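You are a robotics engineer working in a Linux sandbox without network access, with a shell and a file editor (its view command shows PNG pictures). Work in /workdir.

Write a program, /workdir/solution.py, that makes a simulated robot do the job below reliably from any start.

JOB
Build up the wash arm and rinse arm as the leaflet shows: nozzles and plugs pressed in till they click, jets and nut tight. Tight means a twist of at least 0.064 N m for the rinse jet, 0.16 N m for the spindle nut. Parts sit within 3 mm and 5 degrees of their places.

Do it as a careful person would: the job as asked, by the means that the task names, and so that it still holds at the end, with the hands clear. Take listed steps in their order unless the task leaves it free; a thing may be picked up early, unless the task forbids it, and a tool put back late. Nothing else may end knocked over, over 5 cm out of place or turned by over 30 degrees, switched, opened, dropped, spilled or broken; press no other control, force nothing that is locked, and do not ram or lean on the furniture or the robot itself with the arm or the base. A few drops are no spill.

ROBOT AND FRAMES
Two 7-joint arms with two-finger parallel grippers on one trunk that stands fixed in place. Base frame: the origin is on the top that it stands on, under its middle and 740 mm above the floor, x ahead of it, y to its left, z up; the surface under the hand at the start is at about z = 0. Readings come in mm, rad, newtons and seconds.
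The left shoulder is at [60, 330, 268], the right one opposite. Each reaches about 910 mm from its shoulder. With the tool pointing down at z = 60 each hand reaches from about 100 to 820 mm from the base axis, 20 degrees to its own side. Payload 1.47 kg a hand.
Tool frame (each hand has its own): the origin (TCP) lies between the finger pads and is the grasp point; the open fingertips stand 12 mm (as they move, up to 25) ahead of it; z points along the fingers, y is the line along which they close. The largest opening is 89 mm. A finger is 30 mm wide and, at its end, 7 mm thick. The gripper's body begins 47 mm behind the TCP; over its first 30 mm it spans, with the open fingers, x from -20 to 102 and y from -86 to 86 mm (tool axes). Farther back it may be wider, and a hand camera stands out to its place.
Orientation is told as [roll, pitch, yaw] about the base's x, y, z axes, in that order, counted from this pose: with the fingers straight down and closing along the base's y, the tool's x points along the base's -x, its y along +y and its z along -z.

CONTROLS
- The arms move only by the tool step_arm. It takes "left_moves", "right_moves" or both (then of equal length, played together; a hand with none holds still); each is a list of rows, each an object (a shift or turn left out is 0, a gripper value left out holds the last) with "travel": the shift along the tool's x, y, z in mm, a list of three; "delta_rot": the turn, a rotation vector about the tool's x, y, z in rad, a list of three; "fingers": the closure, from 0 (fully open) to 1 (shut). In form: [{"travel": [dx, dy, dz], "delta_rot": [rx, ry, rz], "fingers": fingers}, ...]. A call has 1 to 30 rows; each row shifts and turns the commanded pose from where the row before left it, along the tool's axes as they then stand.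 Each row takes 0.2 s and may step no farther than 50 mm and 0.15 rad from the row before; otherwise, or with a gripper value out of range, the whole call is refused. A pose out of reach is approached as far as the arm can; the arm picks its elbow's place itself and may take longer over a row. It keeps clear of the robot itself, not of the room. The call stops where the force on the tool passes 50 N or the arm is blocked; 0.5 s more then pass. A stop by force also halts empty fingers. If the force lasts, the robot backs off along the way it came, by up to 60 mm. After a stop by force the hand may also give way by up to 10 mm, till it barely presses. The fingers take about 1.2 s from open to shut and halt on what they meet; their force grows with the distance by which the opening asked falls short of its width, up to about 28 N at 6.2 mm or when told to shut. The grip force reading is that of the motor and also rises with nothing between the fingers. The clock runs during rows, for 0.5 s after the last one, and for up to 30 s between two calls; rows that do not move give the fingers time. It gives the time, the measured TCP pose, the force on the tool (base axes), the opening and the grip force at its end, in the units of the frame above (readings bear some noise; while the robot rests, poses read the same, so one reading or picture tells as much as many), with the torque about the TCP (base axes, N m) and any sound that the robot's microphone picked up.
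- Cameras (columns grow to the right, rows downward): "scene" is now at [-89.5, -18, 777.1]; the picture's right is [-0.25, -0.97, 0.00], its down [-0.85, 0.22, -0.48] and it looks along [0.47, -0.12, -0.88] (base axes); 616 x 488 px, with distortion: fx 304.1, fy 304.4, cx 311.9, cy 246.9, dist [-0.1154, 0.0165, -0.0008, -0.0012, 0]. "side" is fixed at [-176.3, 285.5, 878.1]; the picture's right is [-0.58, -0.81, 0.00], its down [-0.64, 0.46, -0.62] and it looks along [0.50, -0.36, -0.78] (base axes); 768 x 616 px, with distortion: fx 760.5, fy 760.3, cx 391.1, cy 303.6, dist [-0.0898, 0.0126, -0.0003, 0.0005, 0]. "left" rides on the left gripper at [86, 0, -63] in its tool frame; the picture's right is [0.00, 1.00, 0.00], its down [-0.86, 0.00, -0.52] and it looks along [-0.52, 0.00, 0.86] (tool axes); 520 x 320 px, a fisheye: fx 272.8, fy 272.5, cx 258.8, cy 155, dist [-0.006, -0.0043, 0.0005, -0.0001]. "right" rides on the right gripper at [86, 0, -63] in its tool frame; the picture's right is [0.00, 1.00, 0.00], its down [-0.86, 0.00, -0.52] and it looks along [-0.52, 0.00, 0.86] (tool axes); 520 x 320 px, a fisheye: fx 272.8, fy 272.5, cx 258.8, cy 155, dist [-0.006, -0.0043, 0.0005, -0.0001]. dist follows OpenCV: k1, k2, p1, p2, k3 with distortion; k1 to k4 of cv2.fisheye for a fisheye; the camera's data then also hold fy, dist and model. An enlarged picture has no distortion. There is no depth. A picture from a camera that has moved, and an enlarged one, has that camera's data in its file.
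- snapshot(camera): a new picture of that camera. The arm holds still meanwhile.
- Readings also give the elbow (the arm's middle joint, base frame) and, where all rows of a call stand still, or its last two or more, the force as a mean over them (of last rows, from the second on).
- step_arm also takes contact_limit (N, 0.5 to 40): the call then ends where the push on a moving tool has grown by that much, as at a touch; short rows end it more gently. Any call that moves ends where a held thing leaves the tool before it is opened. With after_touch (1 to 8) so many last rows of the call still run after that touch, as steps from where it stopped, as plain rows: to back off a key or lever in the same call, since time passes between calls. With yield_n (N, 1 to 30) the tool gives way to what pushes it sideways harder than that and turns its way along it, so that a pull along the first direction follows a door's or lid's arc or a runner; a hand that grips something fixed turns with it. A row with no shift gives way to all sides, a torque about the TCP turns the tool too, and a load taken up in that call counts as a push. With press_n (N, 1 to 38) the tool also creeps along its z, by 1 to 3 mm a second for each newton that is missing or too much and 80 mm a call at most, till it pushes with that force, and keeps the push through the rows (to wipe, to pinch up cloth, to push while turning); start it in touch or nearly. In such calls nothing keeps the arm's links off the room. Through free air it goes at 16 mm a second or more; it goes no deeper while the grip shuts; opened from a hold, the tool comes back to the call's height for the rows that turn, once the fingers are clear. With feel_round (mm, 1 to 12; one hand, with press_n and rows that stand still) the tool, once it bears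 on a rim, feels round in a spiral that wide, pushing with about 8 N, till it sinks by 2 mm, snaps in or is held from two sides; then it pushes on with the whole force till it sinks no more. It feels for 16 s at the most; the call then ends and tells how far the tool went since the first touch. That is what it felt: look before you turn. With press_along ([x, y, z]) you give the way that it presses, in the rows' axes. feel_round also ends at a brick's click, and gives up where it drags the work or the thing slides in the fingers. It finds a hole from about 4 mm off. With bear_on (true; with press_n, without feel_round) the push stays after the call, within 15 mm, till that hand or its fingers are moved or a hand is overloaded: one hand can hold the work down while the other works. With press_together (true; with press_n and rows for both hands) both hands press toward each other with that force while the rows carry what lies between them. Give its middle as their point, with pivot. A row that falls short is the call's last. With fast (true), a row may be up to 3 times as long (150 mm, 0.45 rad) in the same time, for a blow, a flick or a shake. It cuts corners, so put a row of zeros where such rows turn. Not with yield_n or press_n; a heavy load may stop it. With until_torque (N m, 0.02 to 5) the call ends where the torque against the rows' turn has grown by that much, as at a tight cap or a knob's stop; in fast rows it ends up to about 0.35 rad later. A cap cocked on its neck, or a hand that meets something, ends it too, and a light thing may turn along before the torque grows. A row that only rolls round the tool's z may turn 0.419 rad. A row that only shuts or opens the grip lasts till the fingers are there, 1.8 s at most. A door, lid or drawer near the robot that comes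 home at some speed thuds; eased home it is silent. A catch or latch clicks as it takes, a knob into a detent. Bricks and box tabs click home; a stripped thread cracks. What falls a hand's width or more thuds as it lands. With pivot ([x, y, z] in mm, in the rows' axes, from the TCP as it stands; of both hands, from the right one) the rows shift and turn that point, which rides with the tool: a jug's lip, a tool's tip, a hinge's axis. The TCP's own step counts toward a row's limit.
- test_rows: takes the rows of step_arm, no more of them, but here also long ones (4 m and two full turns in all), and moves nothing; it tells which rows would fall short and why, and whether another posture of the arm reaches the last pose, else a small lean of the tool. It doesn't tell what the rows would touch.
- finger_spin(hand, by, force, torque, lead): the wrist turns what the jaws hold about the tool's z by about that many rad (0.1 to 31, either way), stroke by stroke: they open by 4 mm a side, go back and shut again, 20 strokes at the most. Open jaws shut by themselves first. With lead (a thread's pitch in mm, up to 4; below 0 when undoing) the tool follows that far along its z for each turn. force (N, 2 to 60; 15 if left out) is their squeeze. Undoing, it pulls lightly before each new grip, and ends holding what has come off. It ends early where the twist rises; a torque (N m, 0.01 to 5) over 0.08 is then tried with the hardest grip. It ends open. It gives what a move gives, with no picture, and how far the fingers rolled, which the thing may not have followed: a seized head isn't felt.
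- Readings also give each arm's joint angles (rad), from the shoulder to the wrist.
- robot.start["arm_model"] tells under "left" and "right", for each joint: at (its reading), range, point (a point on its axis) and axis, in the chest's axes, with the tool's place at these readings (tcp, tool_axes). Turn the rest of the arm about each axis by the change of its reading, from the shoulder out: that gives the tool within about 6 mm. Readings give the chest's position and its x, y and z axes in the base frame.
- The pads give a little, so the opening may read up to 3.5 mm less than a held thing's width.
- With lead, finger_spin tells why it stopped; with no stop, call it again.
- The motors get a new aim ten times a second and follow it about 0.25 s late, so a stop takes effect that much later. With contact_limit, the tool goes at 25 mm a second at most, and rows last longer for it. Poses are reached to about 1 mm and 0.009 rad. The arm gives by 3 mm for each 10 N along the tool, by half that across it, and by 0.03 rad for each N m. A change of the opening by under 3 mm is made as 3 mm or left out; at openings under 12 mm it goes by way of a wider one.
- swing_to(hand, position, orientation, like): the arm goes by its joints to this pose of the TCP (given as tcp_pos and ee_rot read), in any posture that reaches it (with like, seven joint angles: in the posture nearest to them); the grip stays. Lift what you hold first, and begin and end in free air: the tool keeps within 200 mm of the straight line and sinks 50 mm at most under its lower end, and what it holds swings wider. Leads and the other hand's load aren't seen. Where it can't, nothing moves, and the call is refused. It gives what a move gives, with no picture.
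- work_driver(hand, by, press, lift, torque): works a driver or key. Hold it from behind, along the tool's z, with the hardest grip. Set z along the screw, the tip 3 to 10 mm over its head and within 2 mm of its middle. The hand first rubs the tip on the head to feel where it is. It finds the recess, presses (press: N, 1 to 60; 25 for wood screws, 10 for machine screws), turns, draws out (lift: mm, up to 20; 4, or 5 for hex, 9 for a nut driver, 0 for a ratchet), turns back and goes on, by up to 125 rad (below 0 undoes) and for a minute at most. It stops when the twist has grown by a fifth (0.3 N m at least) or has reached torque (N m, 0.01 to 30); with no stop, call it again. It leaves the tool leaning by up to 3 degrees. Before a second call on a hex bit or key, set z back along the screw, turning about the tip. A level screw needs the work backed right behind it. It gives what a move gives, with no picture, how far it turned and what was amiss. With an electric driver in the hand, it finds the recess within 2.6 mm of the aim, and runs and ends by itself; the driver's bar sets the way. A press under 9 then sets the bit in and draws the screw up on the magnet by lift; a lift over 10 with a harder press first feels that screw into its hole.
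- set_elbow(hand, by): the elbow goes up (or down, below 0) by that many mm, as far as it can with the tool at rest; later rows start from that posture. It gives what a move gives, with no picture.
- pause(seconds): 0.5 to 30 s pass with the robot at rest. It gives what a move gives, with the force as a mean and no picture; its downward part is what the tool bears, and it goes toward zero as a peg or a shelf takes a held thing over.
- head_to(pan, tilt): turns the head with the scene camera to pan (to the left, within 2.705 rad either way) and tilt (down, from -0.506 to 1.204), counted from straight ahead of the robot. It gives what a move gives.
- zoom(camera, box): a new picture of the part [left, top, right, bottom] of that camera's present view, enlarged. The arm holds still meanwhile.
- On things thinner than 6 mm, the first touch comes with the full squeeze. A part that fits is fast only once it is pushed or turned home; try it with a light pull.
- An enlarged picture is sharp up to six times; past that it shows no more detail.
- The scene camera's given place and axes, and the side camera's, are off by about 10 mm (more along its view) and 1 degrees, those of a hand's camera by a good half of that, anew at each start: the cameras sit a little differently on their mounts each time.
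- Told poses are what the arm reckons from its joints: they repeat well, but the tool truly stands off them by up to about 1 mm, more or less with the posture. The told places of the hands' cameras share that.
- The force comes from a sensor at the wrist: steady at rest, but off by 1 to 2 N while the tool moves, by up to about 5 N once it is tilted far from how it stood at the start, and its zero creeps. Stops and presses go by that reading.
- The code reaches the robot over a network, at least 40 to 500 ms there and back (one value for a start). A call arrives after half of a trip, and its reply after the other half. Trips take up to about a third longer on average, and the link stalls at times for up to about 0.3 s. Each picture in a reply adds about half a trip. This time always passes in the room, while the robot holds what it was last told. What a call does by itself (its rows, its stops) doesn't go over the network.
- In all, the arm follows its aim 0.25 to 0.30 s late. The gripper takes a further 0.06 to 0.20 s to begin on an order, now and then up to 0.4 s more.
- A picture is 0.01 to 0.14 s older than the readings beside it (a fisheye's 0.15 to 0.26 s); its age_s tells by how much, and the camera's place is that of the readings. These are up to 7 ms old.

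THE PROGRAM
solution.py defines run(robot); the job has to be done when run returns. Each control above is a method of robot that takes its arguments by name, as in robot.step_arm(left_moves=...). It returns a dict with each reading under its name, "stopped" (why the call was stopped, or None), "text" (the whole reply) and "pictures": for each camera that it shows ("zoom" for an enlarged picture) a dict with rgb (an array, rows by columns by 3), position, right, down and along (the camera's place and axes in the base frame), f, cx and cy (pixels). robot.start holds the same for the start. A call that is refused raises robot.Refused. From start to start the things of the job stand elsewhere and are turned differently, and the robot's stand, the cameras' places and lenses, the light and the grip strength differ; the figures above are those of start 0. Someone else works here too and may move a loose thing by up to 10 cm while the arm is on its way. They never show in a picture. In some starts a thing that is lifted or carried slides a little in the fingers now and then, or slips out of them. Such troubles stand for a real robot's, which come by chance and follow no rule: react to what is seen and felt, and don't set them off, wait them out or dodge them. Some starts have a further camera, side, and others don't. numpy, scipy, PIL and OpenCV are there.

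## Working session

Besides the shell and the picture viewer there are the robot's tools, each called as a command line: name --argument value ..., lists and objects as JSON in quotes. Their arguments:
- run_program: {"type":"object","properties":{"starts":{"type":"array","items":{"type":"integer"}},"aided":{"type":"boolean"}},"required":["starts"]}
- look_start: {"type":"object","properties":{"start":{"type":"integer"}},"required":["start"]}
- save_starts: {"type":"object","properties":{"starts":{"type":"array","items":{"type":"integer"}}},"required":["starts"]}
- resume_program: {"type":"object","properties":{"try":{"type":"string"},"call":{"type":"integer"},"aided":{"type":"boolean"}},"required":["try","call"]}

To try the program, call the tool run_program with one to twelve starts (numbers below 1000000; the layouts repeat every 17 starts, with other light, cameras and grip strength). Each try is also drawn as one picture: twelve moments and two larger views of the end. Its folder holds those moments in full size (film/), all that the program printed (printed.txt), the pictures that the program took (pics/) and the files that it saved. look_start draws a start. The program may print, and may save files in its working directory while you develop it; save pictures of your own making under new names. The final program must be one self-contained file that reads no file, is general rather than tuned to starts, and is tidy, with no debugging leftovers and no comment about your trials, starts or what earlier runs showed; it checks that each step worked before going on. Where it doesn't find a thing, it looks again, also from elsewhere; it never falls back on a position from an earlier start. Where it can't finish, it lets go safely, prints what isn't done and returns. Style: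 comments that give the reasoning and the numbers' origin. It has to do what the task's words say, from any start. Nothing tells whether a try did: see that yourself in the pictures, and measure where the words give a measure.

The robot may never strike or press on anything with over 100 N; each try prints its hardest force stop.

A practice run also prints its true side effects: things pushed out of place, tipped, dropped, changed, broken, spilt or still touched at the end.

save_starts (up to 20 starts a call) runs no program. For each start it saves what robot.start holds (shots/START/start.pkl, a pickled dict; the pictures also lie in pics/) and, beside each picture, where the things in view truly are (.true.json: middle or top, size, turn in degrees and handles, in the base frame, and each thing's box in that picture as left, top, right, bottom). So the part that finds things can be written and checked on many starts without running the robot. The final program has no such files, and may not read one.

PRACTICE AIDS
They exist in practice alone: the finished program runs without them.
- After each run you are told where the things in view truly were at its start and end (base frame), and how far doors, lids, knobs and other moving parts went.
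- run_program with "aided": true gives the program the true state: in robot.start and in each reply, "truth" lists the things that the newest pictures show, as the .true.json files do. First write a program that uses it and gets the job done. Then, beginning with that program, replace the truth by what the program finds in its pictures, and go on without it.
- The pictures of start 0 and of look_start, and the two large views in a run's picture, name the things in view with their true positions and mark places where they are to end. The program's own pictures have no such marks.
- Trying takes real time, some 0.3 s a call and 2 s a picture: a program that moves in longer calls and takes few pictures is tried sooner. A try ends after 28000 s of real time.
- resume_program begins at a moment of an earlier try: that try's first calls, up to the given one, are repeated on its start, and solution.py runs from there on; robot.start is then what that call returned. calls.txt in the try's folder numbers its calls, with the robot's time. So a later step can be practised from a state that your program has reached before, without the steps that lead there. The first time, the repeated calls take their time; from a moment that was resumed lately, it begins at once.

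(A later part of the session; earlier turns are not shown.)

```bash
cd /workdir; cat src/35*.py src/40*.py
```

```text
# ---------------------------------------------------------------- the parts

def ramp(value, low, high):
    return np.clip((value - low) / (high - low), 0, 1)


def ratio(rgb, a, b):
    """The log ratio of two channels: it hardly changes between light and shade. The 8 calms the grain in the dark."""
    return np.log((rgb[..., a] + 8) / (rgb[..., b] + 8))


# How like a colour each pixel is, from 0 to 1, in pictures balanced so that the racks' white is 200.
def bluish(rgb):        # the mat
    return ramp(ratio(rgb, 2, 0), 0.25, 0.6)


def not_bluish(rgb):
    return 1 - bluish(rgb)


def blue(rgb):          # blue over green is 0.4 for the mat and 0.7 for a nozzle
    return ramp(ratio(rgb, 2, 1), 0.47, 0.62)


def red(rgb):           # red over green is 0.2 to 0.4 for yellow and brass, 0.7 for orange and 1.3 for red; less in glare
    return ramp(ratio(rgb, 0, 1), 0.25, 0.55) * ramp(ratio(rgb, 1, 2), 0.6, 0.35)


def orange(rgb):
    return ramp(ratio(rgb, 0, 1), 0.3, 0.55) * ramp(ratio(rgb, 1, 2), 0.15, 0.4)


def golden(rgb):        # brass turns olive where it mirrors the mat
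    return ramp(np.abs(ratio(rgb, 0, 1) - 0.1), 0.52, 0.4) * ramp(ratio(rgb, 1, 2), 0.1, 0.45) * ramp(ratio(rgb, 0, 2), -0.1, 0.2)


def green(rgb):
    return ramp(ratio(rgb, 1, 0), 0.25, 0.55) * ramp(ratio(rgb, 1, 2), 0.0, 0.2)


def black(rgb):
    return ramp(rgb.max(-1), 85, 45) * ramp(np.abs(ratio(rgb, 2, 0)), 0.55, 0.3)


def white(rgb):
    return ramp(rgb.min(-1), 110, 150)


def lathe(profile, at=(0, 0, 0), count=36):
    """Points on a body of revolution, from pairs of radius and height."""
    angles = np.linspace(0, 2 * np.pi, count, endpoint=False)
    return np.concatenate([np.c_[r * np.cos(angles), r * np.sin(angles), np.full(count, h)] for r, h in profile]) + at


def slab(quarter, *heights):
    """Points on a prism, from a quarter of its outline."""
    return np.array([[i * x, j * y, h] for x, y in quarter for i in (1, -1) for j in (1, -1) for h in heights], float)


def end_face(body, side):
    return body[side * body[:, 2] > (side * body[:, 2]).max() - 0.1]


class Feature:
    """Edges to look for: the outline of convex bodies, less what lies behind `front`. `signal` tells the colour
    inside it. With `facing` (+1 or -1) it is a face that shows only from that end of the part."""

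    def __init__(self, bodies, signal=None, spacing=1.0, facing=0, front=()):
        self.bodies, self.signal, self.spacing, self.facing, self.front = list(bodies), signal, spacing, facing, list(front)


class Kind:
    """One kind of part. Its frame has z up along its axis when it is fitted, and the origin in the middle of the
    band that the fingers take it by. Heights are given from its lower end. `bodies` are convex, the main one first."""

    def __init__(self, name, count, colour, band, width, bodies, bore=0.0):
        self.name, self.count, self.colour, self.width, self.bore = name, count, colour, width, bore
        self.middle, self.band = np.mean(band), (band[1] - band[0]) / 2
        self.bodies = [(body if isinstance(body, np.ndarray) else lathe(body)) - UP * self.middle for body in bodies]
        self.points = np.concatenate(self.bodies)
        self.top, self.radius = self.points[:, 2].max(), norm(self.points).max()
        self.solids = [cylinder(norm(b[:, :2]).max(), b[:, 2].min(), b[:, 2].max()) for b in self.bodies]
        self.features = [Feature(self.bodies, colour)]
        for side in (1, -1):
            ends = [(side * body[:, 2]).max() for body in self.bodies]
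            beyond = [body for body, end in zip(self.bodies, ends) if end > ends[0]]
            self.features += [Feature([end_face(self.bodies[0], side)], facing=side, front=beyond)]
            self.features += [Feature([end_face(body, side)], facing=side) for body in beyond]
            if bore:
                self.features += [Feature([lathe([(bore / 2, side * (max(ends) - 0.8))])], facing=side)]


class Bar(Kind):
    """A spray arm: a bar along x with holes, and a hub. Its polished sides mirror what is round them, so only the
    edges of its top faces are looked for."""

    def __init__(self, name, quarter, bar, hub, bore, holes):
        super().__init__(name, 1, None, (0, hub[1]), hub[0], [slab(quarter, *bar), [(hub[0] / 2, 0), (hub[0] / 2, hub[1])]], bore)
        self.face, self.half_widths = bar[1] - self.middle, np.array(quarter, float)
        self.rims = {side * x: lathe([(size / 2, self.face)], [side * x, 0, 0]) for x, size in holes for side in (1, -1)}
        self.solids[0] = Solid(self.bodies[0].min(0), self.bodies[0].max(0))
        self.features = [Feature([end_face(self.bodies[0], 1)], spacing=4, front=self.bodies[1:]),
                         Feature(self.rims.values(), spacing=1.5), Feature([end_face(self.bodies[1], 1)], spacing=2),
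                         Feature([lathe([(bore / 2, self.top - 0.8)])], spacing=1.5)]


def washer(name, colour, outer, bore, height):
    return Kind(name, 1, colour, (0, height), outer, [[(outer / 2, 0), (outer / 2, height)]], bore)


# All sizes in mm, measured in enlarged pictures of calibrated cameras and by gripping.
SEAL = washer("seal ring", green, 54, 35, 8)
THRUST = washer("thrust washer", white, 46, 13, 8)
SPACER = washer("spacer sleeve", golden, 28, 13, 16)
TOP_WASHER = washer("top washer", orange, 32, 13, 8)
BUSH = Kind("bearing bush", 1, black, (22, 31), 38, [[(19, 22.3), (19, 30.7)], [(9, 0), (10, 1), (10, 22.3)]], 13)
NOZZLE = Kind("wash nozzle", 6, blue, (10, 21.5), 20.8, [[(10.4, 10), (10.4, 21.5), (6, 26)], [(3.6, 0), (5.1, 1.5), (5.1, 10)]])
PLUG = Kind("end plug", 2, red, (10.5, 25), 25, [[(12.1, 10.5), (12.1, 24.6), (10.7, 26)], [(5.5, 0), (7, 1.5), (7, 10.5)]])
JET = Kind("rinse jet", 4, golden, (8.5, 19.5), 21,
           [[(10.4, 8.5), (10.4, 19), (9, 20.5)], [(3, 0), (4, 2.5), (4, 8.5)], [(4.8, 20.5), (4, 25)]])
NUT = Kind("spindle nut", 1, black, (12.5, 25), 35.7, [[(17.8, 12.5), (17.8, 25)], [(11.5, 0), (11.5, 12.5)]])
LOBES = [(12.1, 7), (17.4, 1.9)]        # the nut's knob is a star: three bars with pointed ends and a chamfered top
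STAR = [np.r_[slab(LOBES, -6, 5.6), slab(0.95 * np.array(LOBES), 6.4)] @ about_z(k * np.pi / 3) for k in range(3)]
NUT.features = [Feature(STAR, black)] + [Feature([end_face(b, side) for b in STAR], facing=side) for side in (1, -1)]
WASH_ARM = Bar("wash arm", [(0, 24), (184, 17.6), (191, 15), (196, 9), (198, 0)], (0, 20), (58, 26), 21,
               [(60, 11), (100, 11), (140, 11), (180, 14.6)])
RINSE_ARM = Bar("rinse arm", [(0, 11.2), (144, 9.6), (149, 8), (152, 4.5), (153, 0)], (1, 17), (42, 18), 13, [(70, 9), (135, 9)])
ARMS = (WASH_ARM, RINSE_ARM)
SMALL_KINDS = (SEAL, THRUST, SPACER, TOP_WASHER, BUSH, NOZZLE, PLUG, JET, NUT)

# The manifold's origin is on the table under its axis, so its heights are those of the base frame.
MANIFOLD = Kind("manifold", 1, None, (0, 0), 140, [[(70, 8), (70, 16)], [(31, 16), (31, 39)], [(16.5, 39), (16.5, 48)],
                                                   [(6, 48), (6, 131)], [(4, 131), (4, 146)]])
MANIFOLD.features = [Feature([lathe([(70, 16)], count=90)], spacing=3, front=MANIFOLD.bodies[1:]),
                     Feature([lathe([(5.5, 20)], 58 * toward(np.pi / 4 + k * np.pi / 2)) for k in range(4)], spacing=2),
                     Feature([lathe([(31, 39)], count=60)], spacing=2, front=MANIFOLD.bodies[2:])]


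class Part:
    """A part where it was last seen or put. `close` tells that a hand's camera has measured it there."""

    def __init__(self, kind, pose, share=1.0, close=False):
        self.kind, self.pose, self.share, self.close = kind, pose, share, close

    def bodies(self):
        return [self.pose(body) for body in self.kind.bodies]

    def solids(self):
        return [solid.moved(self.pose) for solid in self.kind.solids]

    def tilt(self):
        return np.degrees(angle_between(self.pose.z, UP))

    def __repr__(self):  #DEV
        return f"{self.kind.name.split()[-1] if self.kind in (NOZZLE, PLUG, JET, NUT, BUSH) else self.kind.name.split()[0]}{np.round(self.pose.p, 1)} t{self.tilt():.0f} a{np.degrees(heading(self.pose.z if self.tilt() > 30 and self.tilt() < 150 else self.pose.x)):.0f} s{self.share:.2f}{'' if self.close else '?'}"  #DEV

# ---------------------------------------------------------------- planning

NO_BALLS = np.zeros((0, 4))
FIRST_MOVING, FIRST_WRIST, FIRST_TOOL = 4, 20, len(ARM_BALLS)     # places in the list of an arm's balls
JOINT_WEIGHT = np.array([1.0, 1.2, 0.8, 1.0, 0.6, 0.6, 0.3])
EASY_POSTURE = np.array([0.3, -0.1, 0.0, 2.0, 0.0, 1.3, 0.0])       # elbow up, hand down in front
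# The hand high up ahead of its own shoulder. The first of these hides least from the head, the last needs least room.
PARKING = np.array([[q, -0.25, 0.05 - q, 1.75, 0.0, 1.55, 0.0] for q in (0.55, 0.3, 0.1, -0.1, -0.3)])


class Space:
    """The room that one arm has while the other stands still.

    `solids` are kept clear of by the whole arm. Near the work the hand itself is left out of that
    (`close`), as its true shape is checked against the parts there."""

    def __init__(self, hand, tool_balls, solids, other_balls):
        self.hand, self.tool_balls, self.solids = hand, tool_balls, solids
        self.other, self.other_radii = other_balls

    def clearance(self, q, close=False):
        """The least distance to anything, less the margin that each kind of thing is given."""
        centres, radii = arm_balls(self.hand, q, self.tool_balls)
        moving = slice(FIRST_MOVING, FIRST_TOOL if close else None)
        c, r = centres[..., moving, :], radii[moving]
        least = (c[..., 2] - r).min(-1) - CLUTTER_TOP - 6
        for solid in self.solids:
            least = np.minimum(least, (solid.distance(c) - r).min(-1) - 15)
        least = np.minimum(least, self.between(c, r, self.other, self.other_radii) - 15)
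        if close:       # the hand may come near the other hand, but not near the other arm
            least = np.minimum(least, self.between(centres[..., FIRST_TOOL:, :], radii[FIRST_TOOL:],
                                                   self.other[:FIRST_TOOL], self.other_radii[:FIRST_TOOL]) - 12)
        own = self.between(centres[..., FIRST_WRIST:, :], radii[FIRST_WRIST:], centres[..., :11, :], radii[:11])
        folded = self.between(centres[..., FIRST_TOOL:, :], radii[FIRST_TOOL:], centres[..., 11:21, :], radii[11:21])
        return np.minimum(least, np.minimum(own, folded) - 10)

    @staticmethod
    def between(a, a_radii, b, b_radii):
        squares = (a * a).sum(-1)[..., :, None] + (b * b).sum(-1)[..., None, :] - 2 * a @ np.swapaxes(b, -1, -2)
        return (np.sqrt(np.maximum(squares, 0)) - a_radii[:, None] - b_radii).min((-1, -2))

    def ranked(self, pose, near, close=True):
        """The free postures for a tool pose with their costs, the best first."""
        q = postures(self.hand, pose)
        q = q[(np.abs(q[:, 0]) < 2.6) & (np.abs(q[:, 2]) < 2.4) & (q[:, 3] > 0.55)]
        if len(q):
            room = self.clearance(q, close)
            q, room = q[room > 0], room[room > 0]
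        if not len(q):
            return q, np.zeros(0)
        agility = np.linalg.svd(jacobian(self.hand, q), compute_uv=False)[:, -1]
        cost = (0.5 * norm((q - near) * JOINT_WEIGHT) + 0.5 * norm(((q - EASY_POSTURE) * JOINT_WEIGHT)[:, :6])
                + np.maximum(25 - room, 0) / 15 + 4 * np.maximum(0.45 - joint_room(q), 0) + 25 * np.maximum(0.09 - agility, 0))
        order = np.argsort(cost)
        return q[order], cost[order]

    def line(self, q, poses, close=True):
        """The posture after straight moves through the poses, or None where the arm can't make them."""
        floor = min(0.0, float(self.clearance(q, close)) - 1) - 4
        for pose in poses:
            path = follow(self.hand, q, pose)
            if path is None or self.clearance(path, close).min() < floor:
                return None
            q = path[-1]
        return q

    def entry(self, poses, near, tries=6):
        """A posture in free air at poses[0] from which straight moves lead through the rest, and its cost."""
        q, cost = self.ranked(poses[-1], near)
        tried = []
        for candidate, price in zip(q, cost):
            if any(np.abs(candidate - t).max() < 0.2 for t in tried):
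                continue
            start = self.line(candidate, poses[-2::-1])
            if start is not None and self.clearance(start) > 0:
                return start, price
            tried.append(candidate)
            if len(tried) == tries:
                break
        return None, np.inf

    def free(self, a, b, floor):
        steps = 2 + int(np.abs((b - a) * JOINT_WEIGHT).sum() / 0.035)
        return self.clearance(np.linspace(a, b, steps)).min() >= floor

    def path(self, start, goal, rng):
        """Postures to swing through, each leg straight in the joints (two trees grown at random till they meet)."""
        floor = min(0.0, float(self.clearance(start)) - 2)
        if self.free(start, goal, floor):
            return [goal]
        trees = [([start], [-1]), ([goal], [-1])]
        for count in range(1500):
            grown, met = trees[count % 2], trees[1 - count % 2]
            spread = 0.25 + min(count, 300) / 300
            wish = np.clip(start + rng.random() * (goal - start) + rng.normal(size=7) * spread, JOINT_LOW + 0.15, JOINT_HIGH - 0.15)
            i = int(norm((np.array(grown[0]) - wish) * JOINT_WEIGHT).argmin())
            step = wish - grown[0][i]
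            new = grown[0][i] + step * min(1, rng.uniform(0.15, 0.8) / norm(step * JOINT_WEIGHT))
            if self.clearance(new) < max(floor, -3) or not self.free(grown[0][i], new, floor):
                continue
            grown[0].append(new)
            grown[1].append(i)
            j = int(norm((np.array(met[0]) - new) * JOINT_WEIGHT).argmin())
            if self.free(new, met[0][j], floor):
                legs = self.branch(grown, len(grown[0]) - 1)[::-1] + self.branch(met, j)
                return self.shortened(legs[::-1] if count % 2 else legs, floor)
        return None

    @staticmethod
    def branch(tree, i):
        nodes = []
        while i >= 0:
            nodes.append(tree[0][i])
            i = tree[1][i]
        return nodes

    def shortened(self, legs, floor):
        kept, i = [], 0
        while i < len(legs) - 1:
            i = next(j for j in range(len(legs) - 1, i, -1) if j == i + 1 or self.free(legs[i], legs[j], floor))
            kept.append(legs[i])
        return kept


# ---------------------------------------------------------------- the robot

class Rig:
    """The robot's controls in the base frame, with every move checked against the room first."""

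    def __init__(self, robot):
        self.robot, self.state = robot, robot.start
        self.room, self.work = list(MAST), []               # what the arms keep clear of: the fixed and the built
        self.load = {hand: NO_BALLS for hand in HANDS}      # balls round what a hand carries, in its tool frame
        self.rng = np.random.default_rng(0)
        self.heard = ""

    def call(self, control, **arguments):
        reply = getattr(self.robot, control)(**arguments)
        if "left_tcp_pos" in reply:
            self.state = reply
        self.heard += reply["text"].lower()
        return reply

    def pose(self, hand):
        return Pose(self.state[hand + "_tcp_pos"], Rotation.from_euler("xyz", self.state[hand + "_ee_rot"]).as_matrix() @ TOOL_DOWN)

    def joints(self, hand):
        return np.array(self.state[hand + "_joint angles"], float)

    def opening(self, hand):
        return self.state[hand + "_gripper_width"]

    def force(self, hand):
        return np.array(self.state[hand + "_contact_force"], float)

    def tool_balls(self, hand, opening=None):
        return np.concatenate([hand_balls(self.opening(hand) if opening is None else opening), self.load[hand]])

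    def space(self, hand, opening=None, other_at=None):
        other = OTHER[hand]
        balls = arm_balls(other, self.joints(other) if other_at is None else other_at, self.tool_balls(other))
        return Space(hand, self.tool_balls(hand, opening), self.room + self.work, balls)

    def rows(self, hand, goal, step=45.0, twist_step=0.14):
        now = self.pose(hand)
        twist = turn_of(now.R.T @ goal.R)
        count = 1 + int(max(norm(goal.p - now.p) / step, norm(twist) / twist_step))
        return [{"travel": (turn(twist * k / count).T @ now.R.T @ (goal.p - now.p) / count).tolist(),
                 "delta_rot": (twist / count).tolist()} for k in range(count)]

    def play(self, hand, rows, **options):
        for first in range(0, len(rows), 30):
            reply = self.call("step_arm", **{hand + "_moves": rows[first:first + 30]}, **options)
            if reply["stopped"]:
                break
        return reply["stopped"]

    def move(self, hand, goal, step=45.0, twist_step=0.14, **options):
        """A straight move. Gives the reason where it was stopped."""
        if self.space(hand).line(self.joints(hand), [goal]) is None:
            raise NoWay(f"the {hand} arm has no room for a straight move")
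        return self.play(hand, self.rows(hand, goal, step, twist_step), **options)

    def shift(self, hand, by, step=45.0, **options):
        return self.move(hand, self.pose(hand) + np.array(by, float), step, **options)

    def settle(self, hand, goal, within=0.25):
        """Friction leaves the tool up to a millimetre off its aim; the readings show that, so it is taken out."""
        for _ in range(3):
            now = self.pose(hand)
            if norm(goal.p - now.p) < within and norm(turn_of(now.R.T @ goal.R)) < 0.004:
                break
            self.play(hand, self.rows(hand, goal) + [{"travel": [0, 0, 0]}])

    def rest(self, hand, rows=2, **options):
        return self.play(hand, [{"travel": [0, 0, 0]}] * rows, **options)

    def fingers(self, hand, opening):
        self.play(hand, [{"fingers": float(np.clip(1 - opening / FULL_OPENING, 0, 1))}])
        return self.opening(hand)

    def swing(self, hand, goal):
        """Goes through free air to a posture."""
        for _ in range(3):
            legs = self.space(hand).path(self.joints(hand), goal, self.rng)
            if legs is None:
                break
            try:
                for leg in legs:
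                    self.swing_leg(hand, leg)
                return
            except self.robot.Refused:
                continue
        raise NoWay(f"the {hand} arm finds no path")

    def swing_leg(self, hand, goal, longest=0.7):
        """swing_to takes a short leg straight in the joints, as it was checked; on a long one it may pick a way of
        its own or refuse. So legs are cut up, and more finely where one is refused."""
        start = self.joints(hand)
        count = int(np.ceil(np.abs((goal - start) * [1, 1, 1, 1, 1, 1, 0.5]).max() / longest - 0.01))
        for q in np.linspace(start, goal, count + 1)[1:]:
            pose = tool_pose(hand, q)
            try:
                reply = self.call("swing_to", hand=hand, position=pose.p.tolist(), like=q.tolist(),
                                  orientation=Rotation.from_matrix(pose.R @ TOOL_DOWN).as_euler("xyz").tolist())
            except self.robot.Refused:
                if longest < 0.2:
                    raise
                return self.swing_leg(hand, goal, longest / 2)
            if reply["stopped"]:
                raise Trouble(f"the {hand} arm met something on its way")

    def enter(self, hand, poses):
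        """Goes to poses[0], in a posture from which straight moves lead through the other poses."""
        start, _ = self.space(hand).entry(poses, self.joints(hand))
        if start is None:
            raise NoWay(f"the {hand} arm has no posture for this")
        self.swing(hand, start)


    def go(self, hand, goal):
        """Goes through free air to a pose: straight where that is safe, else by the joints."""
        if self.space(hand).line(self.joints(hand), [goal], close=False) is None:
            self.enter(hand, [goal])
        elif self.play(hand, self.rows(hand, goal)):
            raise Trouble(f"the {hand} arm met something on its way")

    def park(self, hand):
        """Takes an arm out of the other's way and out of the head's view."""
        postures = PARKING + np.eye(7)[6] * np.clip(self.joints(hand)[6], -2.5, 2.5)
        goal = postures[np.minimum(self.space(hand).clearance(postures), 1).argmax()]
        if np.abs(self.joints(hand) - goal).max() > 0.1:
            self.swing(hand, goal)
```

```bash
cd /workdir; cat src/50*.py
```

```text
# ---------------------------------------------------------------- pictures

class Camera:
    """A camera's lens, and what calibration adds: its true seat on the mount and the colour of its white."""

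    def __init__(self, name, data):
        self.name, self.size = name, data["rgb"].shape[1::-1]
        self.matrix = np.array([[data["f"], 0, data["cx"]], [0, data["fy"], data["cy"]], [0, 0, 1]])
        self.distortion, self.fisheye = np.array(data["dist"], float), data["model"] == "fisheye"
        self.mount, self.white = Pose([0, 0, 0]), np.ones(3)

    def pixels(self, points):
        """Where points, given in the camera's frame, fall in its plain (distorted) view."""
        project = cv2.fisheye.projectPoints if self.fisheye else cv2.projectPoints
        return project(points.reshape(-1, 1, 3), np.zeros(3), np.zeros(3), self.matrix, self.distortion)[0].reshape(-1, 2)


def told_pose(data):
    u, _, vt = np.linalg.svd(np.stack([data["right"], data["down"], data["along"]], 1))
    return Pose(data["position"], u @ vt)


class Picture:
    """A picture without distortion. `hidden` marks the pixels that the robot itself covers."""

    def __init__(self, rgb, pose, f, centre):
        self.rgb, self.pose, self.f, self.centre = rgb, pose, f, np.array(centre, float)
        self.hidden = np.zeros(rgb.shape[:2], np.uint8)

    def project(self, points):
        c = self.pose.local(points)
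        return self.f * c[..., :2] / np.maximum(c[..., 2:], 1.0) + self.centre

    def rays(self, uv):
        return np.concatenate([(uv - self.centre) / self.f, np.ones(np.shape(uv)[:-1] + (1,))], -1) @ self.pose.R.T

    def hit(self, uv, z):
        """Where the lines of sight meet the level z."""
        rays = self.rays(np.asarray(uv, float))
        return self.pose.p + rays * (z - self.pose.p[2]) / rays[..., 2:]

    def scale(self, point):
        """Pixels per mm at a point."""
        return self.f / max(self.pose.local(point)[2], 1.0)

    @staticmethod
    def sample(image, uv, outside=0):
        uv = uv.astype(np.float32)
        return cv2.remap(image, uv[..., 0], uv[..., 1], cv2.INTER_LINEAR, borderValue=outside)

    def cover(self, bodies, margin):
        """`hidden`, and with it the pixels of convex bodies (each a set of points), widened by so many pixels."""
        mask = self.hidden.copy()
        for points in bodies:
            points = points[self.pose.local(points)[:, 2] > 8]
            if len(points) > 2:
                hull = cv2.convexHull(self.project(points).clip(-8000, 8000).astype(np.int32))
                cv2.fillConvexPoly(mask, hull, 255)
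                cv2.polylines(mask, [hull], True, 255, 1 + 2 * int(margin))
        return mask

    def shows(self, uv, mask):
        return self.sample(mask, uv[None], 255)[0] == 0 if len(uv) else np.zeros(0, bool)


def overhead(pictures, low, high, scale):
    """Joins pictures taken from one place into one that looks straight down from there, so that things on the
    table have the same size all over it: `scale` pixels per mm, between the corners low and high."""
    eye = pictures[0].pose.p
    whole = Picture(np.zeros((int((high[0] - low[0]) * scale), int((high[1] - low[1]) * scale), 3), np.float32),
                    Pose(eye, [[0, -1, 0], [-1, 0, 0], [0, 0, -1]]), eye[2] * scale,
                    [(high[1] - eye[1]) * scale, (high[0] - eye[0]) * scale])
    table = whole.hit(np.moveaxis(np.indices(whole.hidden.shape)[::-1], 0, -1), 0.0)
    best = np.zeros(whole.hidden.shape)
    for picture in pictures:
        uv = picture.project(table)
        depth = np.minimum(uv, np.array(picture.hidden.shape[::-1]) - 1 - uv).min(-1)
        chosen = (depth > best) & (picture.sample(picture.hidden, uv) == 0)
        whole.rgb[chosen], best[chosen] = picture.sample(picture.rgb, uv)[chosen], depth[chosen]
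    whole.hidden[best == 0] = 255
    return whole


def find_rectangle(picture, signal, size, z, middle, span, yaws):
    """The pose of the level rectangle, within `span` of a place, that holds most of a signal and has least of it round."""
    step, best = 2.0, (-np.inf, None)
    along = np.arange(-span - max(size) / 2 - 20, span + max(size) / 2 + 20, step)
    grid = np.stack(np.meshgrid(along, along, [0], indexing="ij"), -1)[:, :, 0]
    inner, outer = [tuple(2 * int((s + extra) / step / 2) + 1 for s in size[::-1]) for extra in (0, 30)]
    for yaw in yaws:
        frame = Pose([middle[0], middle[1], z], about_z(yaw))
        uv = picture.project(frame(grid))
        value = (signal(picture.sample(picture.rgb, uv)) - 0.5) * (picture.sample(picture.hidden, uv, 255) == 0)
        score = 2 * cv2.boxFilter(value, -1, inner, normalize=False) - cv2.boxFilter(value, -1, outer, normalize=False)
        score[np.abs(grid).max(-1) > span] = -np.inf
        if score.max() > best[0]:
            best = score.max(), Pose(frame(grid.reshape(-1, 3)[score.argmax()]), frame.R)
    return best[1]


# ---------------------------------------------------------------- fitting outlines

def outline(picture, feature, pose, spacing):
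    """Points on a feature's outline, `spacing` pixels apart, and their outward normals in the picture."""
    hulls = []
    for body in feature.bodies + feature.front:
        points = pose(body)
        uv = picture.project(points)
        order = cv2.convexHull(uv.astype(np.float32), returnPoints=False).ravel()
        sides = uv[np.r_[order[1:], order[0]]] - uv[order]
        hulls.append((points[order], uv[order], unit(sides[:, ::-1] * [1, -1]), norm(sides)))
    found, normals = [], []
    for i, (corners, _, outward, lengths) in enumerate(hulls[:len(feature.bodies)]):
        ends = np.cumsum(lengths)
        along = np.arange(spacing / 2, min(ends[-1], 8000), spacing)
        k = np.searchsorted(ends, along)
        points = corners[k] + (1 - (ends[k] - along) / lengths[k])[:, None] * (corners[(k + 1) % len(corners)] - corners[k])
        uv, free = picture.project(points), np.ones(len(k), bool)
        for _, other, other_outward, _ in hulls[:i] + hulls[i + 1:]:
            free &= (uv @ other_outward.T - (other * other_outward).sum(1)).max(1) > 1.5
        found.append(points[free])
        normals.append(outward[k][free])
    return np.concatenate(found), np.concatenate(normals)


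def both_sides(profiles):
    """The means over the three pixels before and the three after each place along profiles."""
    sums = np.cumsum(profiles, 1) / 3
    return sums[:, 4:-6] - sums[:, 1:-9], sums[:, 8:-2] - sums[:, 5:-5]


def find_edges(picture, signal, uv, normals, reach):
    """Looks along each normal, `reach` pixels either way, for the sharpest step: shadows and mirror images on the
    table are blurred. A step that leaves the signal's colour is preferred, but glare can wash any colour out.
    The edge is put at the middle of the change, as blur doesn't shift that. Gives the places and the steps."""
    along = np.arange(-reach - 5, reach + 6)
    colours = picture.sample(picture.rgb, uv[:, None] + along[:, None] * normals[:, None])
    inner, outer = both_sides(np.sqrt(colours))
    drop = np.sqrt(norm(inner - outer) / 5)
    if signal:
        inner, outer = both_sides(signal(colours))
        drop = drop * (0.8 + 0.6 * (inner - outer))
    best = (drop * (1 - 0.3 * (along[5:-5] / reach) ** 2)).argmax(1)
    rows, near = np.arange(len(uv))[:, None], best[:, None] + np.arange(2, 9)
    change = ((colours[rows, near + 1] - colours[rows, near - 1]) ** 2).sum(-1) ** 1.5 + 1e-6
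    return uv + ((change * along[near]).sum(1) / change.sum(1))[:, None] * normals, drop[rows[:, 0], best]


class Edges:
    """Edges found in a picture for points of a model. Each edge and the camera span a plane that its point has to lie in."""

    def __init__(self, picture, mask, pose, features, reach, floor):
        self.eye, scale = picture.pose.p, picture.scale(pose.p)
        points, planes, drops = [np.zeros((0, 3))], [np.zeros((0, 3))], [np.zeros(0)]
        end_on = unit(self.eye - pose.p) @ pose.z
        for feature in features:
            if feature.facing and feature.facing * end_on < 0.2:
                continue
            found, normals = outline(picture, feature, pose, max(feature.spacing * scale, 2.5))
            uv = picture.project(found)
            shown = picture.shows(uv + 4 * normals, mask) & picture.shows(uv - 4 * normals, mask) & (found[:, 2] > floor)
            if shown.any():
                uv, drop = find_edges(picture, feature.signal, uv[shown], normals[shown], max(2, int(reach * scale)))
                points.append(pose.local(found[shown]))
                planes.append(unit(np.cross(picture.rays(uv), picture.rays(uv + normals[shown, ::-1] * [-1, 1]))))
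                drops.append(drop)
        self.points, self.planes = np.concatenate(points), np.concatenate(planes)
        self.weights = ramp(np.concatenate(drops), 0.25, 0.5)

    def misses(self, pose):
        return ((pose(self.points) - self.eye) * self.planes).sum(1)


def stiffness(shift, twist, axes=np.eye(3)):
    """How firmly a pose is known, from its likely errors along (mm) and about (rad) three axes."""
    spread = np.r_[np.broadcast_to(shift, 3), np.broadcast_to(twist, 3)]
    both = np.kron(np.eye(2), axes)
    return both @ np.diag(spread ** -2.0) @ both.T


def fit(views, features, start, firmness, reaches=(5, 2.5, 1.2, 0.8), floor=-np.inf):
    """Moves a model from `start` till its outlines lie on the edges in the views (pairs of picture and mask).
    What lies under the level `floor` is hidden. Gives the pose, the share of the outline that has an edge on it, and the edges."""
    pose = start
    for reach in reaches:
        edges = [Edges(picture, mask, pose, features, reach, floor) for picture, mask in views]
        planes, weights = np.concatenate([e.planes for e in edges]), np.concatenate([e.weights for e in edges])
        if len(weights) < 8:
            return start, 0.0, edges
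        noise = max(0.15, reach / 4)
        for _ in range(4):
            misses = np.concatenate([e.misses(pose) for e in edges])
            slopes = np.c_[planes, np.cross(np.concatenate([e.points for e in edges]) @ pose.R.T, planes)]
            # Neighbouring edges err together, so that about six of them tell as much as a single one would.
            weighted = slopes.T * weights / (noise ** 2 + misses ** 2) / 6
            off = np.r_[pose.p - start.p, turn_of(pose.R @ start.R.T)]
            step = -np.linalg.solve(weighted @ slopes + firmness, weighted @ misses + firmness @ off)
            pose = Pose(pose.p + step[:3], turn(step[3:]) @ pose.R)
    misses = np.concatenate([e.misses(pose) for e in edges])
    return pose, float(np.mean(weights / (1 + (misses / (0.3 + 0.3 * reaches[-1])) ** 4))), edges


# ---------------------------------------------------------------- recognising parts

def peaks(score, least, apart):
    """The pixels where a score is highest within a distance, the highest first."""
    rows, columns = np.nonzero((score > least) & (score == ndimage.maximum_filter(score, 1 + 2 * int(apart * 0.7))))
    kept = []
    for k in np.argsort(-score[rows, columns]):
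        uv = np.array([columns[k], rows[k]], float)
        if all(norm(uv - other) > apart for other in kept):
            kept.append(uv)
    return kept


def blobs(flat, kind):
    """Lines of sight to the patches of a kind's colour and size in an overhead picture."""
    radius = min(kind.width / 2, 25) * flat.f / (flat.pose.p[2] - 20)
    reach = int(radius * 1.5) + 1
    distance = np.hypot(*np.mgrid[-reach:reach + 1, -reach:reach + 1]) / radius
    inside = ramp(distance, 1.05, 0.8) * (distance > 0.9 * kind.bore / kind.width)
    around = (distance > 1.15) & (distance < 1.5)
    template = (inside / inside.sum() - 0.6 * around / around.sum()).astype(np.float32)
    rgb = flat.rgb
    if kind.colour is black:        # against its own background, as the table is dark in places and glares in others
        background = cv2.medianBlur(rgb.max(-1).clip(0, 255).astype(np.uint8), 4 * int(radius) + 1)
        rgb = rgb * (105 / np.clip(background, 60, 150).astype(np.float32))[..., None]
    score = cv2.filter2D(kind.colour(rgb) * (flat.hidden == 0), -1, template, borderType=cv2.BORDER_CONSTANT)
    return peaks(score, 0.36, 1.3 * radius)


def search_outline(flat, kind, z, yaws):
    """The likeliest level poses of a steel part, whose origin lies at about the height z, by matching the
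    directions of its edges all over an overhead picture. Directions are doubled, so that the sign doesn't count."""
    shade = np.sqrt(flat.rgb)
    field = ((cv2.Sobel(shade, -1, 1, 0) + 1j * cv2.Sobel(shade, -1, 0, 1)) ** 2).sum(-1)
    field *= ramp(np.sqrt(np.abs(field)), 1, 5) / (np.abs(field) + 1e-6) * (cv2.dilate(flat.hidden, np.ones((5, 5))) == 0)
    size = [fft.next_fast_len(n + 120) for n in field.shape]
    spectrum = fft.fft2(ndimage.gaussian_filter(field, 1.0).astype(np.complex64), size)
    face, found = kind.bodies[0][:, 2].max(), []
    for yaw in yaws:
        template, pose = np.zeros(size, np.complex64), Pose(flat.hit([0, 0], z + face), about_z(yaw))
        for feature in kind.features[:2]:
            points, normals = outline(flat, Feature(body * [1, 1, 0] for body in feature.bodies), pose, 1.0)
            u, v = flat.project(points).round().astype(int).T
            template[v, u] = (normals @ [1, 1j]) ** 2
        score = fft.ifft2(spectrum * fft.fft2(template).conj()).real[:field.shape[0], :field.shape[1]]
        v, u = np.unravel_index(score.argmax(), score.shape)
        found.append((score[v, u] / np.abs(template).sum(), Pose(flat.hit([u, v], z + face) - face * UP, pose.R)))
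    return [pose for _, pose in sorted(found, key=lambda entry: -entry[0])[:5]]


def rest_on(kind, axes, place, floor):
    """The pose in which a part with these axes touches the level `floor`."""
    return Pose([place[0], place[1], floor - (kind.points @ axes[2]).min()], axes)


def lying_tilt(kind):
    """A part lies on the side of its head; only the bush tips on to its stem, by atan(9 / 22)."""
    return np.radians(68 if kind is BUSH else 90)


def attitudes(kind):
    """The ways in which a part may lie."""
    upright = [about_z(k * np.pi / 9) for k in range(3 if kind is NUT else 1)]
    if len(kind.bodies) == 1:
        return upright + [about_z(k * np.pi / 4) @ about_y(np.pi / 2) for k in range(4 if kind is SPACER else 0)]
    return (upright + [about_y(np.pi) @ axes for axes in upright]
            + [about_z(k * np.pi / 6) @ about_y(lying_tilt(kind)) for k in range(12)])


def recognise(views, kind, sight, floors):
    """The best fit of a kind of part on a line of sight (a picture and a pixel). It is first tried in each way that it
    can rest on one of the levels `floors`. It is then let free, as it may lean on something."""
    def refit(part, height, tilt, reaches):
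        spin = 0.25 if kind is NUT or abs(part.pose.z[2]) < 0.9 else tilt
        in_socket = SOCKET_FLOOR in floors and part.pose.z[2] > 0.99 and abs(part.pose.p[2] - kind.middle - SOCKET_FLOOR) < 1.5
        return Part(kind, *fit(views, kind.features, part.pose, stiffness([4, 4, height], [tilt, tilt, spin]), reaches,
                               RACK_TOP if in_socket else -np.inf)[:2], close)

    def best(parts, count=1):
        return sorted(parts, key=lambda part: -part.share)[:count]

    close, resting = len(views) > 1, []
    for axes in attitudes(kind):
        for floor in floors:
            if floor != SOCKET_FLOOR or (axes[2, 2] > 0.99 and kind in (NOZZLE, PLUG, JET)):
                height = rest_on(kind, axes, np.zeros(2), floor).p[2]
                bulk = height - axes[2, 2] * (5 if kind is BUSH else 0)
                resting.append(refit(Part(kind, Pose([*sight[0].hit(sight[1], bulk)[:2], height], axes)), 0.05, 0.002,
                                     (0.25 * kind.width, 0.13 * kind.width, 1.5)))
    # The arm's own reckoning is off by up to 1 mm, so the height is not held quite fast.
    fine = (1.5, 1, 0.8, 0.8) if close else (2, 1.5, 1.5)
    part = best(refit(part, 0.12, 0.002, fine) for part in best(resting, 3))[0]
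    if part.share > (0.9 if close else 0.7):
        return part
    leaning = best(refit(part, 3 if close else 1, 0.2, (5, 4, 3) + fine) for part in best(resting, 4))[0]
    return leaning if leaning.share > part.share + 0.25 * (1.05 - part.share) else part
```

```bash
cd /workdir; cat src/60*.py src/65*.py
```

```text
# ---------------------------------------------------------------- looking

def corners(solid):
    return solid.pose(np.array(list(np.ndindex(2, 2, 2))) * 2 * solid.half - solid.half)


def view_pose(target, axes, distance, aside=24.0):
    """The tool pose from which the hand's camera has a target at some distance, `aside` degrees off the fingers' direction."""
    sight = axes @ [-np.sin(np.radians(aside)), 0, np.cos(np.radians(aside))]
    return Pose(target - distance * sight - axes @ CAMERA_AT, axes)


class Eyes:
    """Takes pictures, and calibrates the cameras on the bench."""

    def __init__(self, rig):
        self.rig, self.bench = rig, None
        self.cameras = {name: Camera(name, rig.robot.start["pictures"][name]) for name in ("scene",) + HANDS}
        self.seat = {hand: rig.pose(hand).inverse() * told_pose(rig.robot.start["pictures"][hand]) for hand in HANDS}
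        self.head = None

    def told(self, name):
        return self.head if name == "scene" else self.rig.pose(name) * self.seat[name]

    def zoom(self, name, box):
        camera = self.cameras[name]
        data = self.rig.call("zoom", camera=name, box=[int(v) for v in box])["pictures"]["zoom"]
        rgb = cv2.GaussianBlur(data["rgb"].astype(np.float32), (0, 0), 0.9) / camera.white.astype(np.float32)
        picture = Picture(rgb, told_pose(data) * camera.mount, data["f"], [data["cx"], data["cy"]])
        picture.hidden = picture.cover(self.robot_bodies(name), 4)
        return picture

    def robot_bodies(self, name):
        """The robot's own parts that may come into a camera's view, each as a set of points."""
        bodies = [corners(MAST_FOOT)] if name == "scene" else []
        for hand in HANDS:
            solids = finger_solids(self.rig.opening(hand)) + ([] if hand == name else BODY_SOLIDS)
            bodies += [self.rig.pose(hand)(corners(solid)) for solid in solids]
            if hand != name:
                bodies += [centre + radius * BALL for centre, radius in zip(*arm_balls(hand, self.rig.joints(hand), NO_BALLS))]
        return bodies

    def shoot(self, name, target, radius):
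        """An enlarged picture of what lies within `radius` of a point."""
        camera = self.cameras[name]
        seen = (self.told(name) * camera.mount).local(target)
        middle, half = camera.pixels(seen)[0], camera.matrix[0, 0] * np.arctan(radius / norm(seen))
        half = min(half, min(camera.size) / 2 - 1)
        middle = np.clip(middle, half, np.array(camera.size) - half)
        if name in HANDS:
            self.rig.rest(name, 1)      # a hand's picture is up to 0.26 s old
        return self.zoom(name, np.r_[middle - half, middle + half])

    def view(self, hand, target, radius, slant, solids, unlike=None, distance=185.0):
        """A hand's picture of a place, from the nearest pose whose line of sight is free of the solids, slants from
        the vertical by so many degrees (from, to), and differs by 30 degrees from that of the picture `unlike`."""
        now = self.rig.pose(hand)
        poses = [view_pose(target, aim(yaw, pitch), distance, aside) for yaw in range(0, 360, 30)
                 for pitch in (0, -20, -40, -60, 15) for aside in (14, 28, 42) if slant[0] <= abs(pitch + aside) <= slant[1]]
        for pose in sorted(poses, key=lambda p: norm(p.p - now.p) + 120 * norm(turn_of(now.R.T @ p.R)) + 250 * (1 + p.z[2])):
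            sight = unit(pose(CAMERA_AT) - target)
            if unlike and angle_between(sight, unlike.pose.p - target) < np.radians(30):
                continue
            if gap(target + np.arange(25, distance, 6)[:, None] * sight, solids) < 12:
                continue
            try:
                self.rig.go(hand, pose)
            except NoWay:
                continue
            return self.shoot(hand, target, radius)
        raise NoWay(f"the {hand} camera has no view of this place")

    def panorama(self):
        """The whole work place from the head, out of six enlarged pictures."""
        camera, pictures = self.cameras["scene"], []
        for x in (-135, 110):
            for y in (-410, 0, 410):
                patch = self.bench(corners(Solid([x - 135, y - 215, 0], [x + 135, y + 215, 30])))
                uv = camera.pixels((self.head * camera.mount).local(patch))
                pictures.append(self.zoom("scene", np.r_[np.maximum(uv.min(0), 0), np.minimum(uv.max(0), camera.size)]))
        return overhead(pictures, self.bench.p + [-280, -630, 0], self.bench.p + [260, 620, 0], 1.4)

    def find_bench(self):
        """Finds the blue mat; the head camera's told place is good for about 25 mm on the table."""
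        self.rig.call("head_to", pan=0.0, tilt=1.1)
        self.rig.call("pause", seconds=0.5)
        self.head = told_pose(self.rig.call("snapshot", camera="scene")["pictures"]["scene"])
        picture = self.zoom("scene", [0, 0, *self.cameras["scene"].size])
        picture.hidden[:] = 0
        mat = find_rectangle(picture, bluish, 2 * MAT.half[:2], MAT_TOP, [380, 0], 260, np.radians(np.arange(-30, 31)))
        self.set_bench(Pose(level(mat.p), mat.R), margin=25)

    def set_bench(self, bench, margin=0.0):
        self.bench = bench
        self.rig.room = MAST + [Solid(-s.half - margin, s.half + margin, bench * s.pose) for s in SURROUNDINGS]

    def rack_edges(self, picture, side):
        rack = RACKS[side].moved(self.bench)
        found = find_rectangle(picture, not_bluish, 2 * rack.half[:2], RACK_TOP, rack.pose.p, 45, [heading(rack.pose.x)])
        start = Pose(level(found.p - self.bench.R @ RACKS[side].pose.p), self.bench.R)
        middle = Pose(RACKS[side].pose.p)
        return fit([(picture, picture.hidden)], [Feature([middle.local(corners(RACKS[side]))], not_bluish, 3)], start * middle,
                   stiffness(10, 0.03), (8, 4, 2, 1.2, 0.8))

    def calibrate_hand(self, hand):
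        """The rack on the hand's side is seen with the wrist turned several ways and from two heights. Only the
        camera's true seat and the rack's true place make all these views agree."""
        camera, rack = self.cameras[hand], RACKS[hand].moved(self.bench)
        size, views = rack.half[0], []
        for yaw, pitch, distance in ((0, 0, 290), (-70, 0, 200), (-130, -10, 260), (-20, -22, 220), (60, 0, 260), (120, 0, 200)):
            try:
                self.rig.go(hand, view_pose(rack.pose.p, aim(yaw * MIRROR[hand], pitch), distance + size - 60, 28))
            except NoWay:
                continue
            picture = self.shoot(hand, rack.pose.p, size * 1.45 + (15 if views else 35))
            seen, share, (edges,) = self.rack_edges(picture, hand)
            if share > 0.5:
                views.append((picture, edges))
                rack = Solid(-rack.half, rack.half, Pose([*seen.p[:2], rack.pose.p[2]], rack.pose.R))
        if len(views) < 3:
            raise Trouble(f"the {hand} camera doesn't find its rack")

        def placed(x):
            return Pose(rack.pose.p + [x[6], x[7], 0], about_z(x[8] / 100) @ rack.pose.R)

        def misses(x):
            change = Pose(x[:3], turn(x[3:6] / 100))
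            return np.concatenate([e.weights * e.misses(p.pose * change.inverse() * p.pose.inverse() * placed(x))
                                   for p, e in views] + [0.03 * x[:6]])

        x = least_squares(misses, np.zeros(9), loss="soft_l1", f_scale=0.3).x
        x = least_squares(misses, x, loss="cauchy", f_scale=0.2).x
        camera.mount = camera.mount * Pose(x[:3], turn(x[3:6] / 100))
        camera.white = camera.white * np.median([self.white_of(p, placed(x), rack.half) for p, _ in views], 0)
        print(hand, x, np.median(np.abs(misses(x))), len(views), camera.white)  #DEV
        return placed(x).p

    @staticmethod
    def white_of(picture, pose, half):
        """The colour of a rack's top, scaled so that it comes out as 200 in each channel."""
        points = pose(np.random.default_rng(0).uniform(-0.8, 0.8, (1, 200, 3)) * [half[0], half[1], 0] + [0, 0, half[2]])
        return np.median(picture.sample(picture.rgb, picture.project(points))[0], 0) / 200

    def calibrate(self):
        places = {hand: self.calibrate_hand(hand) for hand in HANDS}
        for hand in HANDS:
            self.rig.park(hand)
        plan = {hand: RACKS[hand].pose.p for hand in HANDS}
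        axes = about_z(heading(places["left"] - places["right"]) - heading(plan["left"] - plan["right"]))
        self.set_bench(Pose(level(np.mean([places[hand] - axes @ plan[hand] for hand in HANDS], 0)), axes))
        print('bench', self.bench.p, heading(self.bench.x), norm(places["left"] - places["right"]) - norm(plan["left"] - plan["right"]))  #DEV

        camera, picture = self.cameras["scene"], self.panorama()
        mat = find_rectangle(picture, bluish, 2 * MAT.half[:2], MAT_TOP, self.bench.p, 50, np.radians(np.arange(-4, 4.1, 0.5)) + heading(axes[:, 0]))
        features = [Feature([corners(MAT)], bluish, 8)] + [Feature([corners(rack)], not_bluish, 3) for rack in RACKS.values()]
        seen, share, _ = fit([(picture, picture.hidden)], features, Pose(level(mat.p), mat.R), stiffness(15, 0.03), (12, 8, 4, 2, 1.5, 1.5))
        camera.mount = self.head.inverse() * self.bench * seen.inverse() * self.head
        camera.white = self.white_of(picture, seen * RACKS["left"].pose, RACKS["left"].half)
        print('head', camera.mount.p, turn_of(camera.mount.R) * 100, share, camera.white)  #DEV


# ---------------------------------------------------------------- what is where

class Scene:
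    """Keeps track of the manifold, of what is built on it and of the loose parts."""

    def __init__(self, rig, eyes):
        self.rig, self.eyes = rig, eyes
        self.manifold, self.built, self.loose = None, [], []
        self.fixtures = [solid.moved(eyes.bench) for solid in (*RACKS.values(), *RESTS, MAT, TABLE)]

    def floor(self, point):
        """The height of what a part at this place would rest on."""
        for solid in self.fixtures:
            if (np.abs(solid.pose.local(point)) < solid.half)[:2].all():
                return solid.pose.p[2] + solid.half[2]
        return 0.0

    def floors(self, point):
        """The levels that a part seen about here may rest on."""
        levels = {self.floor(point + 7 * toward(a)) for a in np.arange(4) * np.pi / 2}
        return sorted(levels | ({SOCKET_FLOOR} if RACK_TOP in levels else set()))

    def standing(self):
        return ([self.manifold] if self.manifold else []) + self.built

    def missing(self, kind):
        return kind.count - sum(part.kind is kind for part in self.loose + self.built)

    def off_limits(self, picture):
        """Hides the leaflet, whose drawings show the same parts, and the next work place."""
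        picture.hidden = picture.cover([corners(solid.moved(self.eyes.bench)) for solid in SURROUNDINGS[2:]], 0)

    def find_steel(self, picture, flat, kind):
        z, yaws = (0.0, np.arange(0, 90, 10)) if kind is MANIFOLD else (kind.middle + 12, np.arange(0, 180, 2))
        firmness = stiffness([8, 8, 0.1], [0.001, 0.001, 0.3]) if kind is MANIFOLD else stiffness([8, 8, 6], [0.04, 0.04, 0.1])
        fits = [fit([(picture, picture.hidden)], kind.features, start, firmness, (6, 4, 2.5, 1.5))[:2]
                for start in search_outline(flat, kind, z, np.radians(yaws))]
        return Part(kind, *max(fits, key=lambda entry: entry[1]))

    def find_small(self, views, flat, expected=()):
        """The small parts that the views show. They are sought at the patches of colour in an overhead picture, and where expected."""
        sights = [(kind, uv) for kind in SMALL_KINDS for uv in blobs(flat, kind)]
        for part in expected:
            uv = flat.project(part.pose.p)
            if not any(kind is part.kind and norm(uv - other) < 4 * flat.scale(part.pose.p) for kind, other in sights):
                sights.append((part.kind, uv))
        found = [recognise(views, kind, (flat, uv), self.floors(flat.hit(uv, 22))) for kind, uv in sights]
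        kept = []
        for part in sorted(found, key=lambda p: -p.share):
            if part.share > 0.5 and all(norm(level(part.pose.p - p.pose.p)) > 0.3 * (part.kind.width + p.kind.width) for p in kept):
                kept.append(part)
        return kept

    def read(self, picture, low, high):
        """The parts in a picture from above."""
        self.off_limits(picture)
        steel = []
        for kind in (MANIFOLD, *ARMS):
            if not any(part.kind is kind for part in self.standing()):
                picture.hidden = picture.cover([body for part in self.standing() + steel for body in part.bodies()], 1)
                steel.append(self.find_steel(picture, overhead([picture], low, high, 0.55), kind))
        picture.hidden = picture.cover([body for part in self.standing() + steel for body in part.bodies()], 1)
        return steel + self.find_small([(picture, picture.hidden)], overhead([picture], low, high, 0.7))

    def survey(self):
        """Looks the whole bench over with the head."""
        for hand in HANDS:
            self.rig.park(hand)
        bench = self.eyes.bench.p
        found = self.read(self.eyes.panorama(), bench + [-280, -630, 0], bench + [260, 620, 0])
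        self.loose = []
        for part in found:
            if part.kind is MANIFOLD:
                self.manifold = part
            else:
                self.loose.append(part)
        self.update_work()

    def update_work(self):
        self.rig.work = [solid for part in self.standing() for solid in part.solids()]

    def masks(self, pictures, parts):
        return [(picture, picture.cover([body for part in parts for body in part.bodies()], 3)) for picture in pictures]

    def two_views(self, hand, target, radius, subject=None):
        tall = [solid for part in self.standing() + self.loose if part is not subject and part.kind not in SMALL_KINDS
                for solid in part.solids()]
        steep = self.eyes.view(hand, target, radius, (0, 28), tall)
        return [steep, self.eyes.view(hand, target, radius, (36, 48), tall, steep)]

    def read_close(self, pictures, place):
        """The small parts round a place in a hand's two pictures."""
        large = self.standing() + [part for part in self.loose if part.kind in ARMS]
        for picture in pictures:
            self.off_limits(picture)
        views = self.masks(pictures, large)
        flat = overhead(pictures[:1], place - 70, place + 70, 1.0)
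        flat.hidden = flat.cover([body for part in large for body in part.bodies()], 0)
        expected = [part for part in self.loose if part.kind in SMALL_KINDS and norm(level(part.pose.p - place)) < 40]
        found = [part for part in self.find_small(views, flat, expected) if norm(level(part.pose.p - place)) < 45]
        for i, part in enumerate(found):
            others = [other for other in found if other is not part]
            if any(norm(other.pose.p - part.pose.p) < other.kind.radius + part.kind.radius + 12 for other in others):
                sight = flat, flat.project(part.pose.p)
                found[i] = recognise(self.masks(pictures, large + others), part.kind, sight, self.floors(part.pose.p))
        return found

    def inspect(self, hand, place):
        """Measures the small parts round a place with a hand's camera, and forgets those that aren't there."""
        found = self.read_close(self.two_views(hand, place, 55), place)
        self.loose = found + [part for part in self.loose if part.kind in ARMS or (
            norm(level(part.pose.p - place)) > 20 and all(norm(level(part.pose.p - new.pose.p)) > 14 for new in found))]
        return found
```

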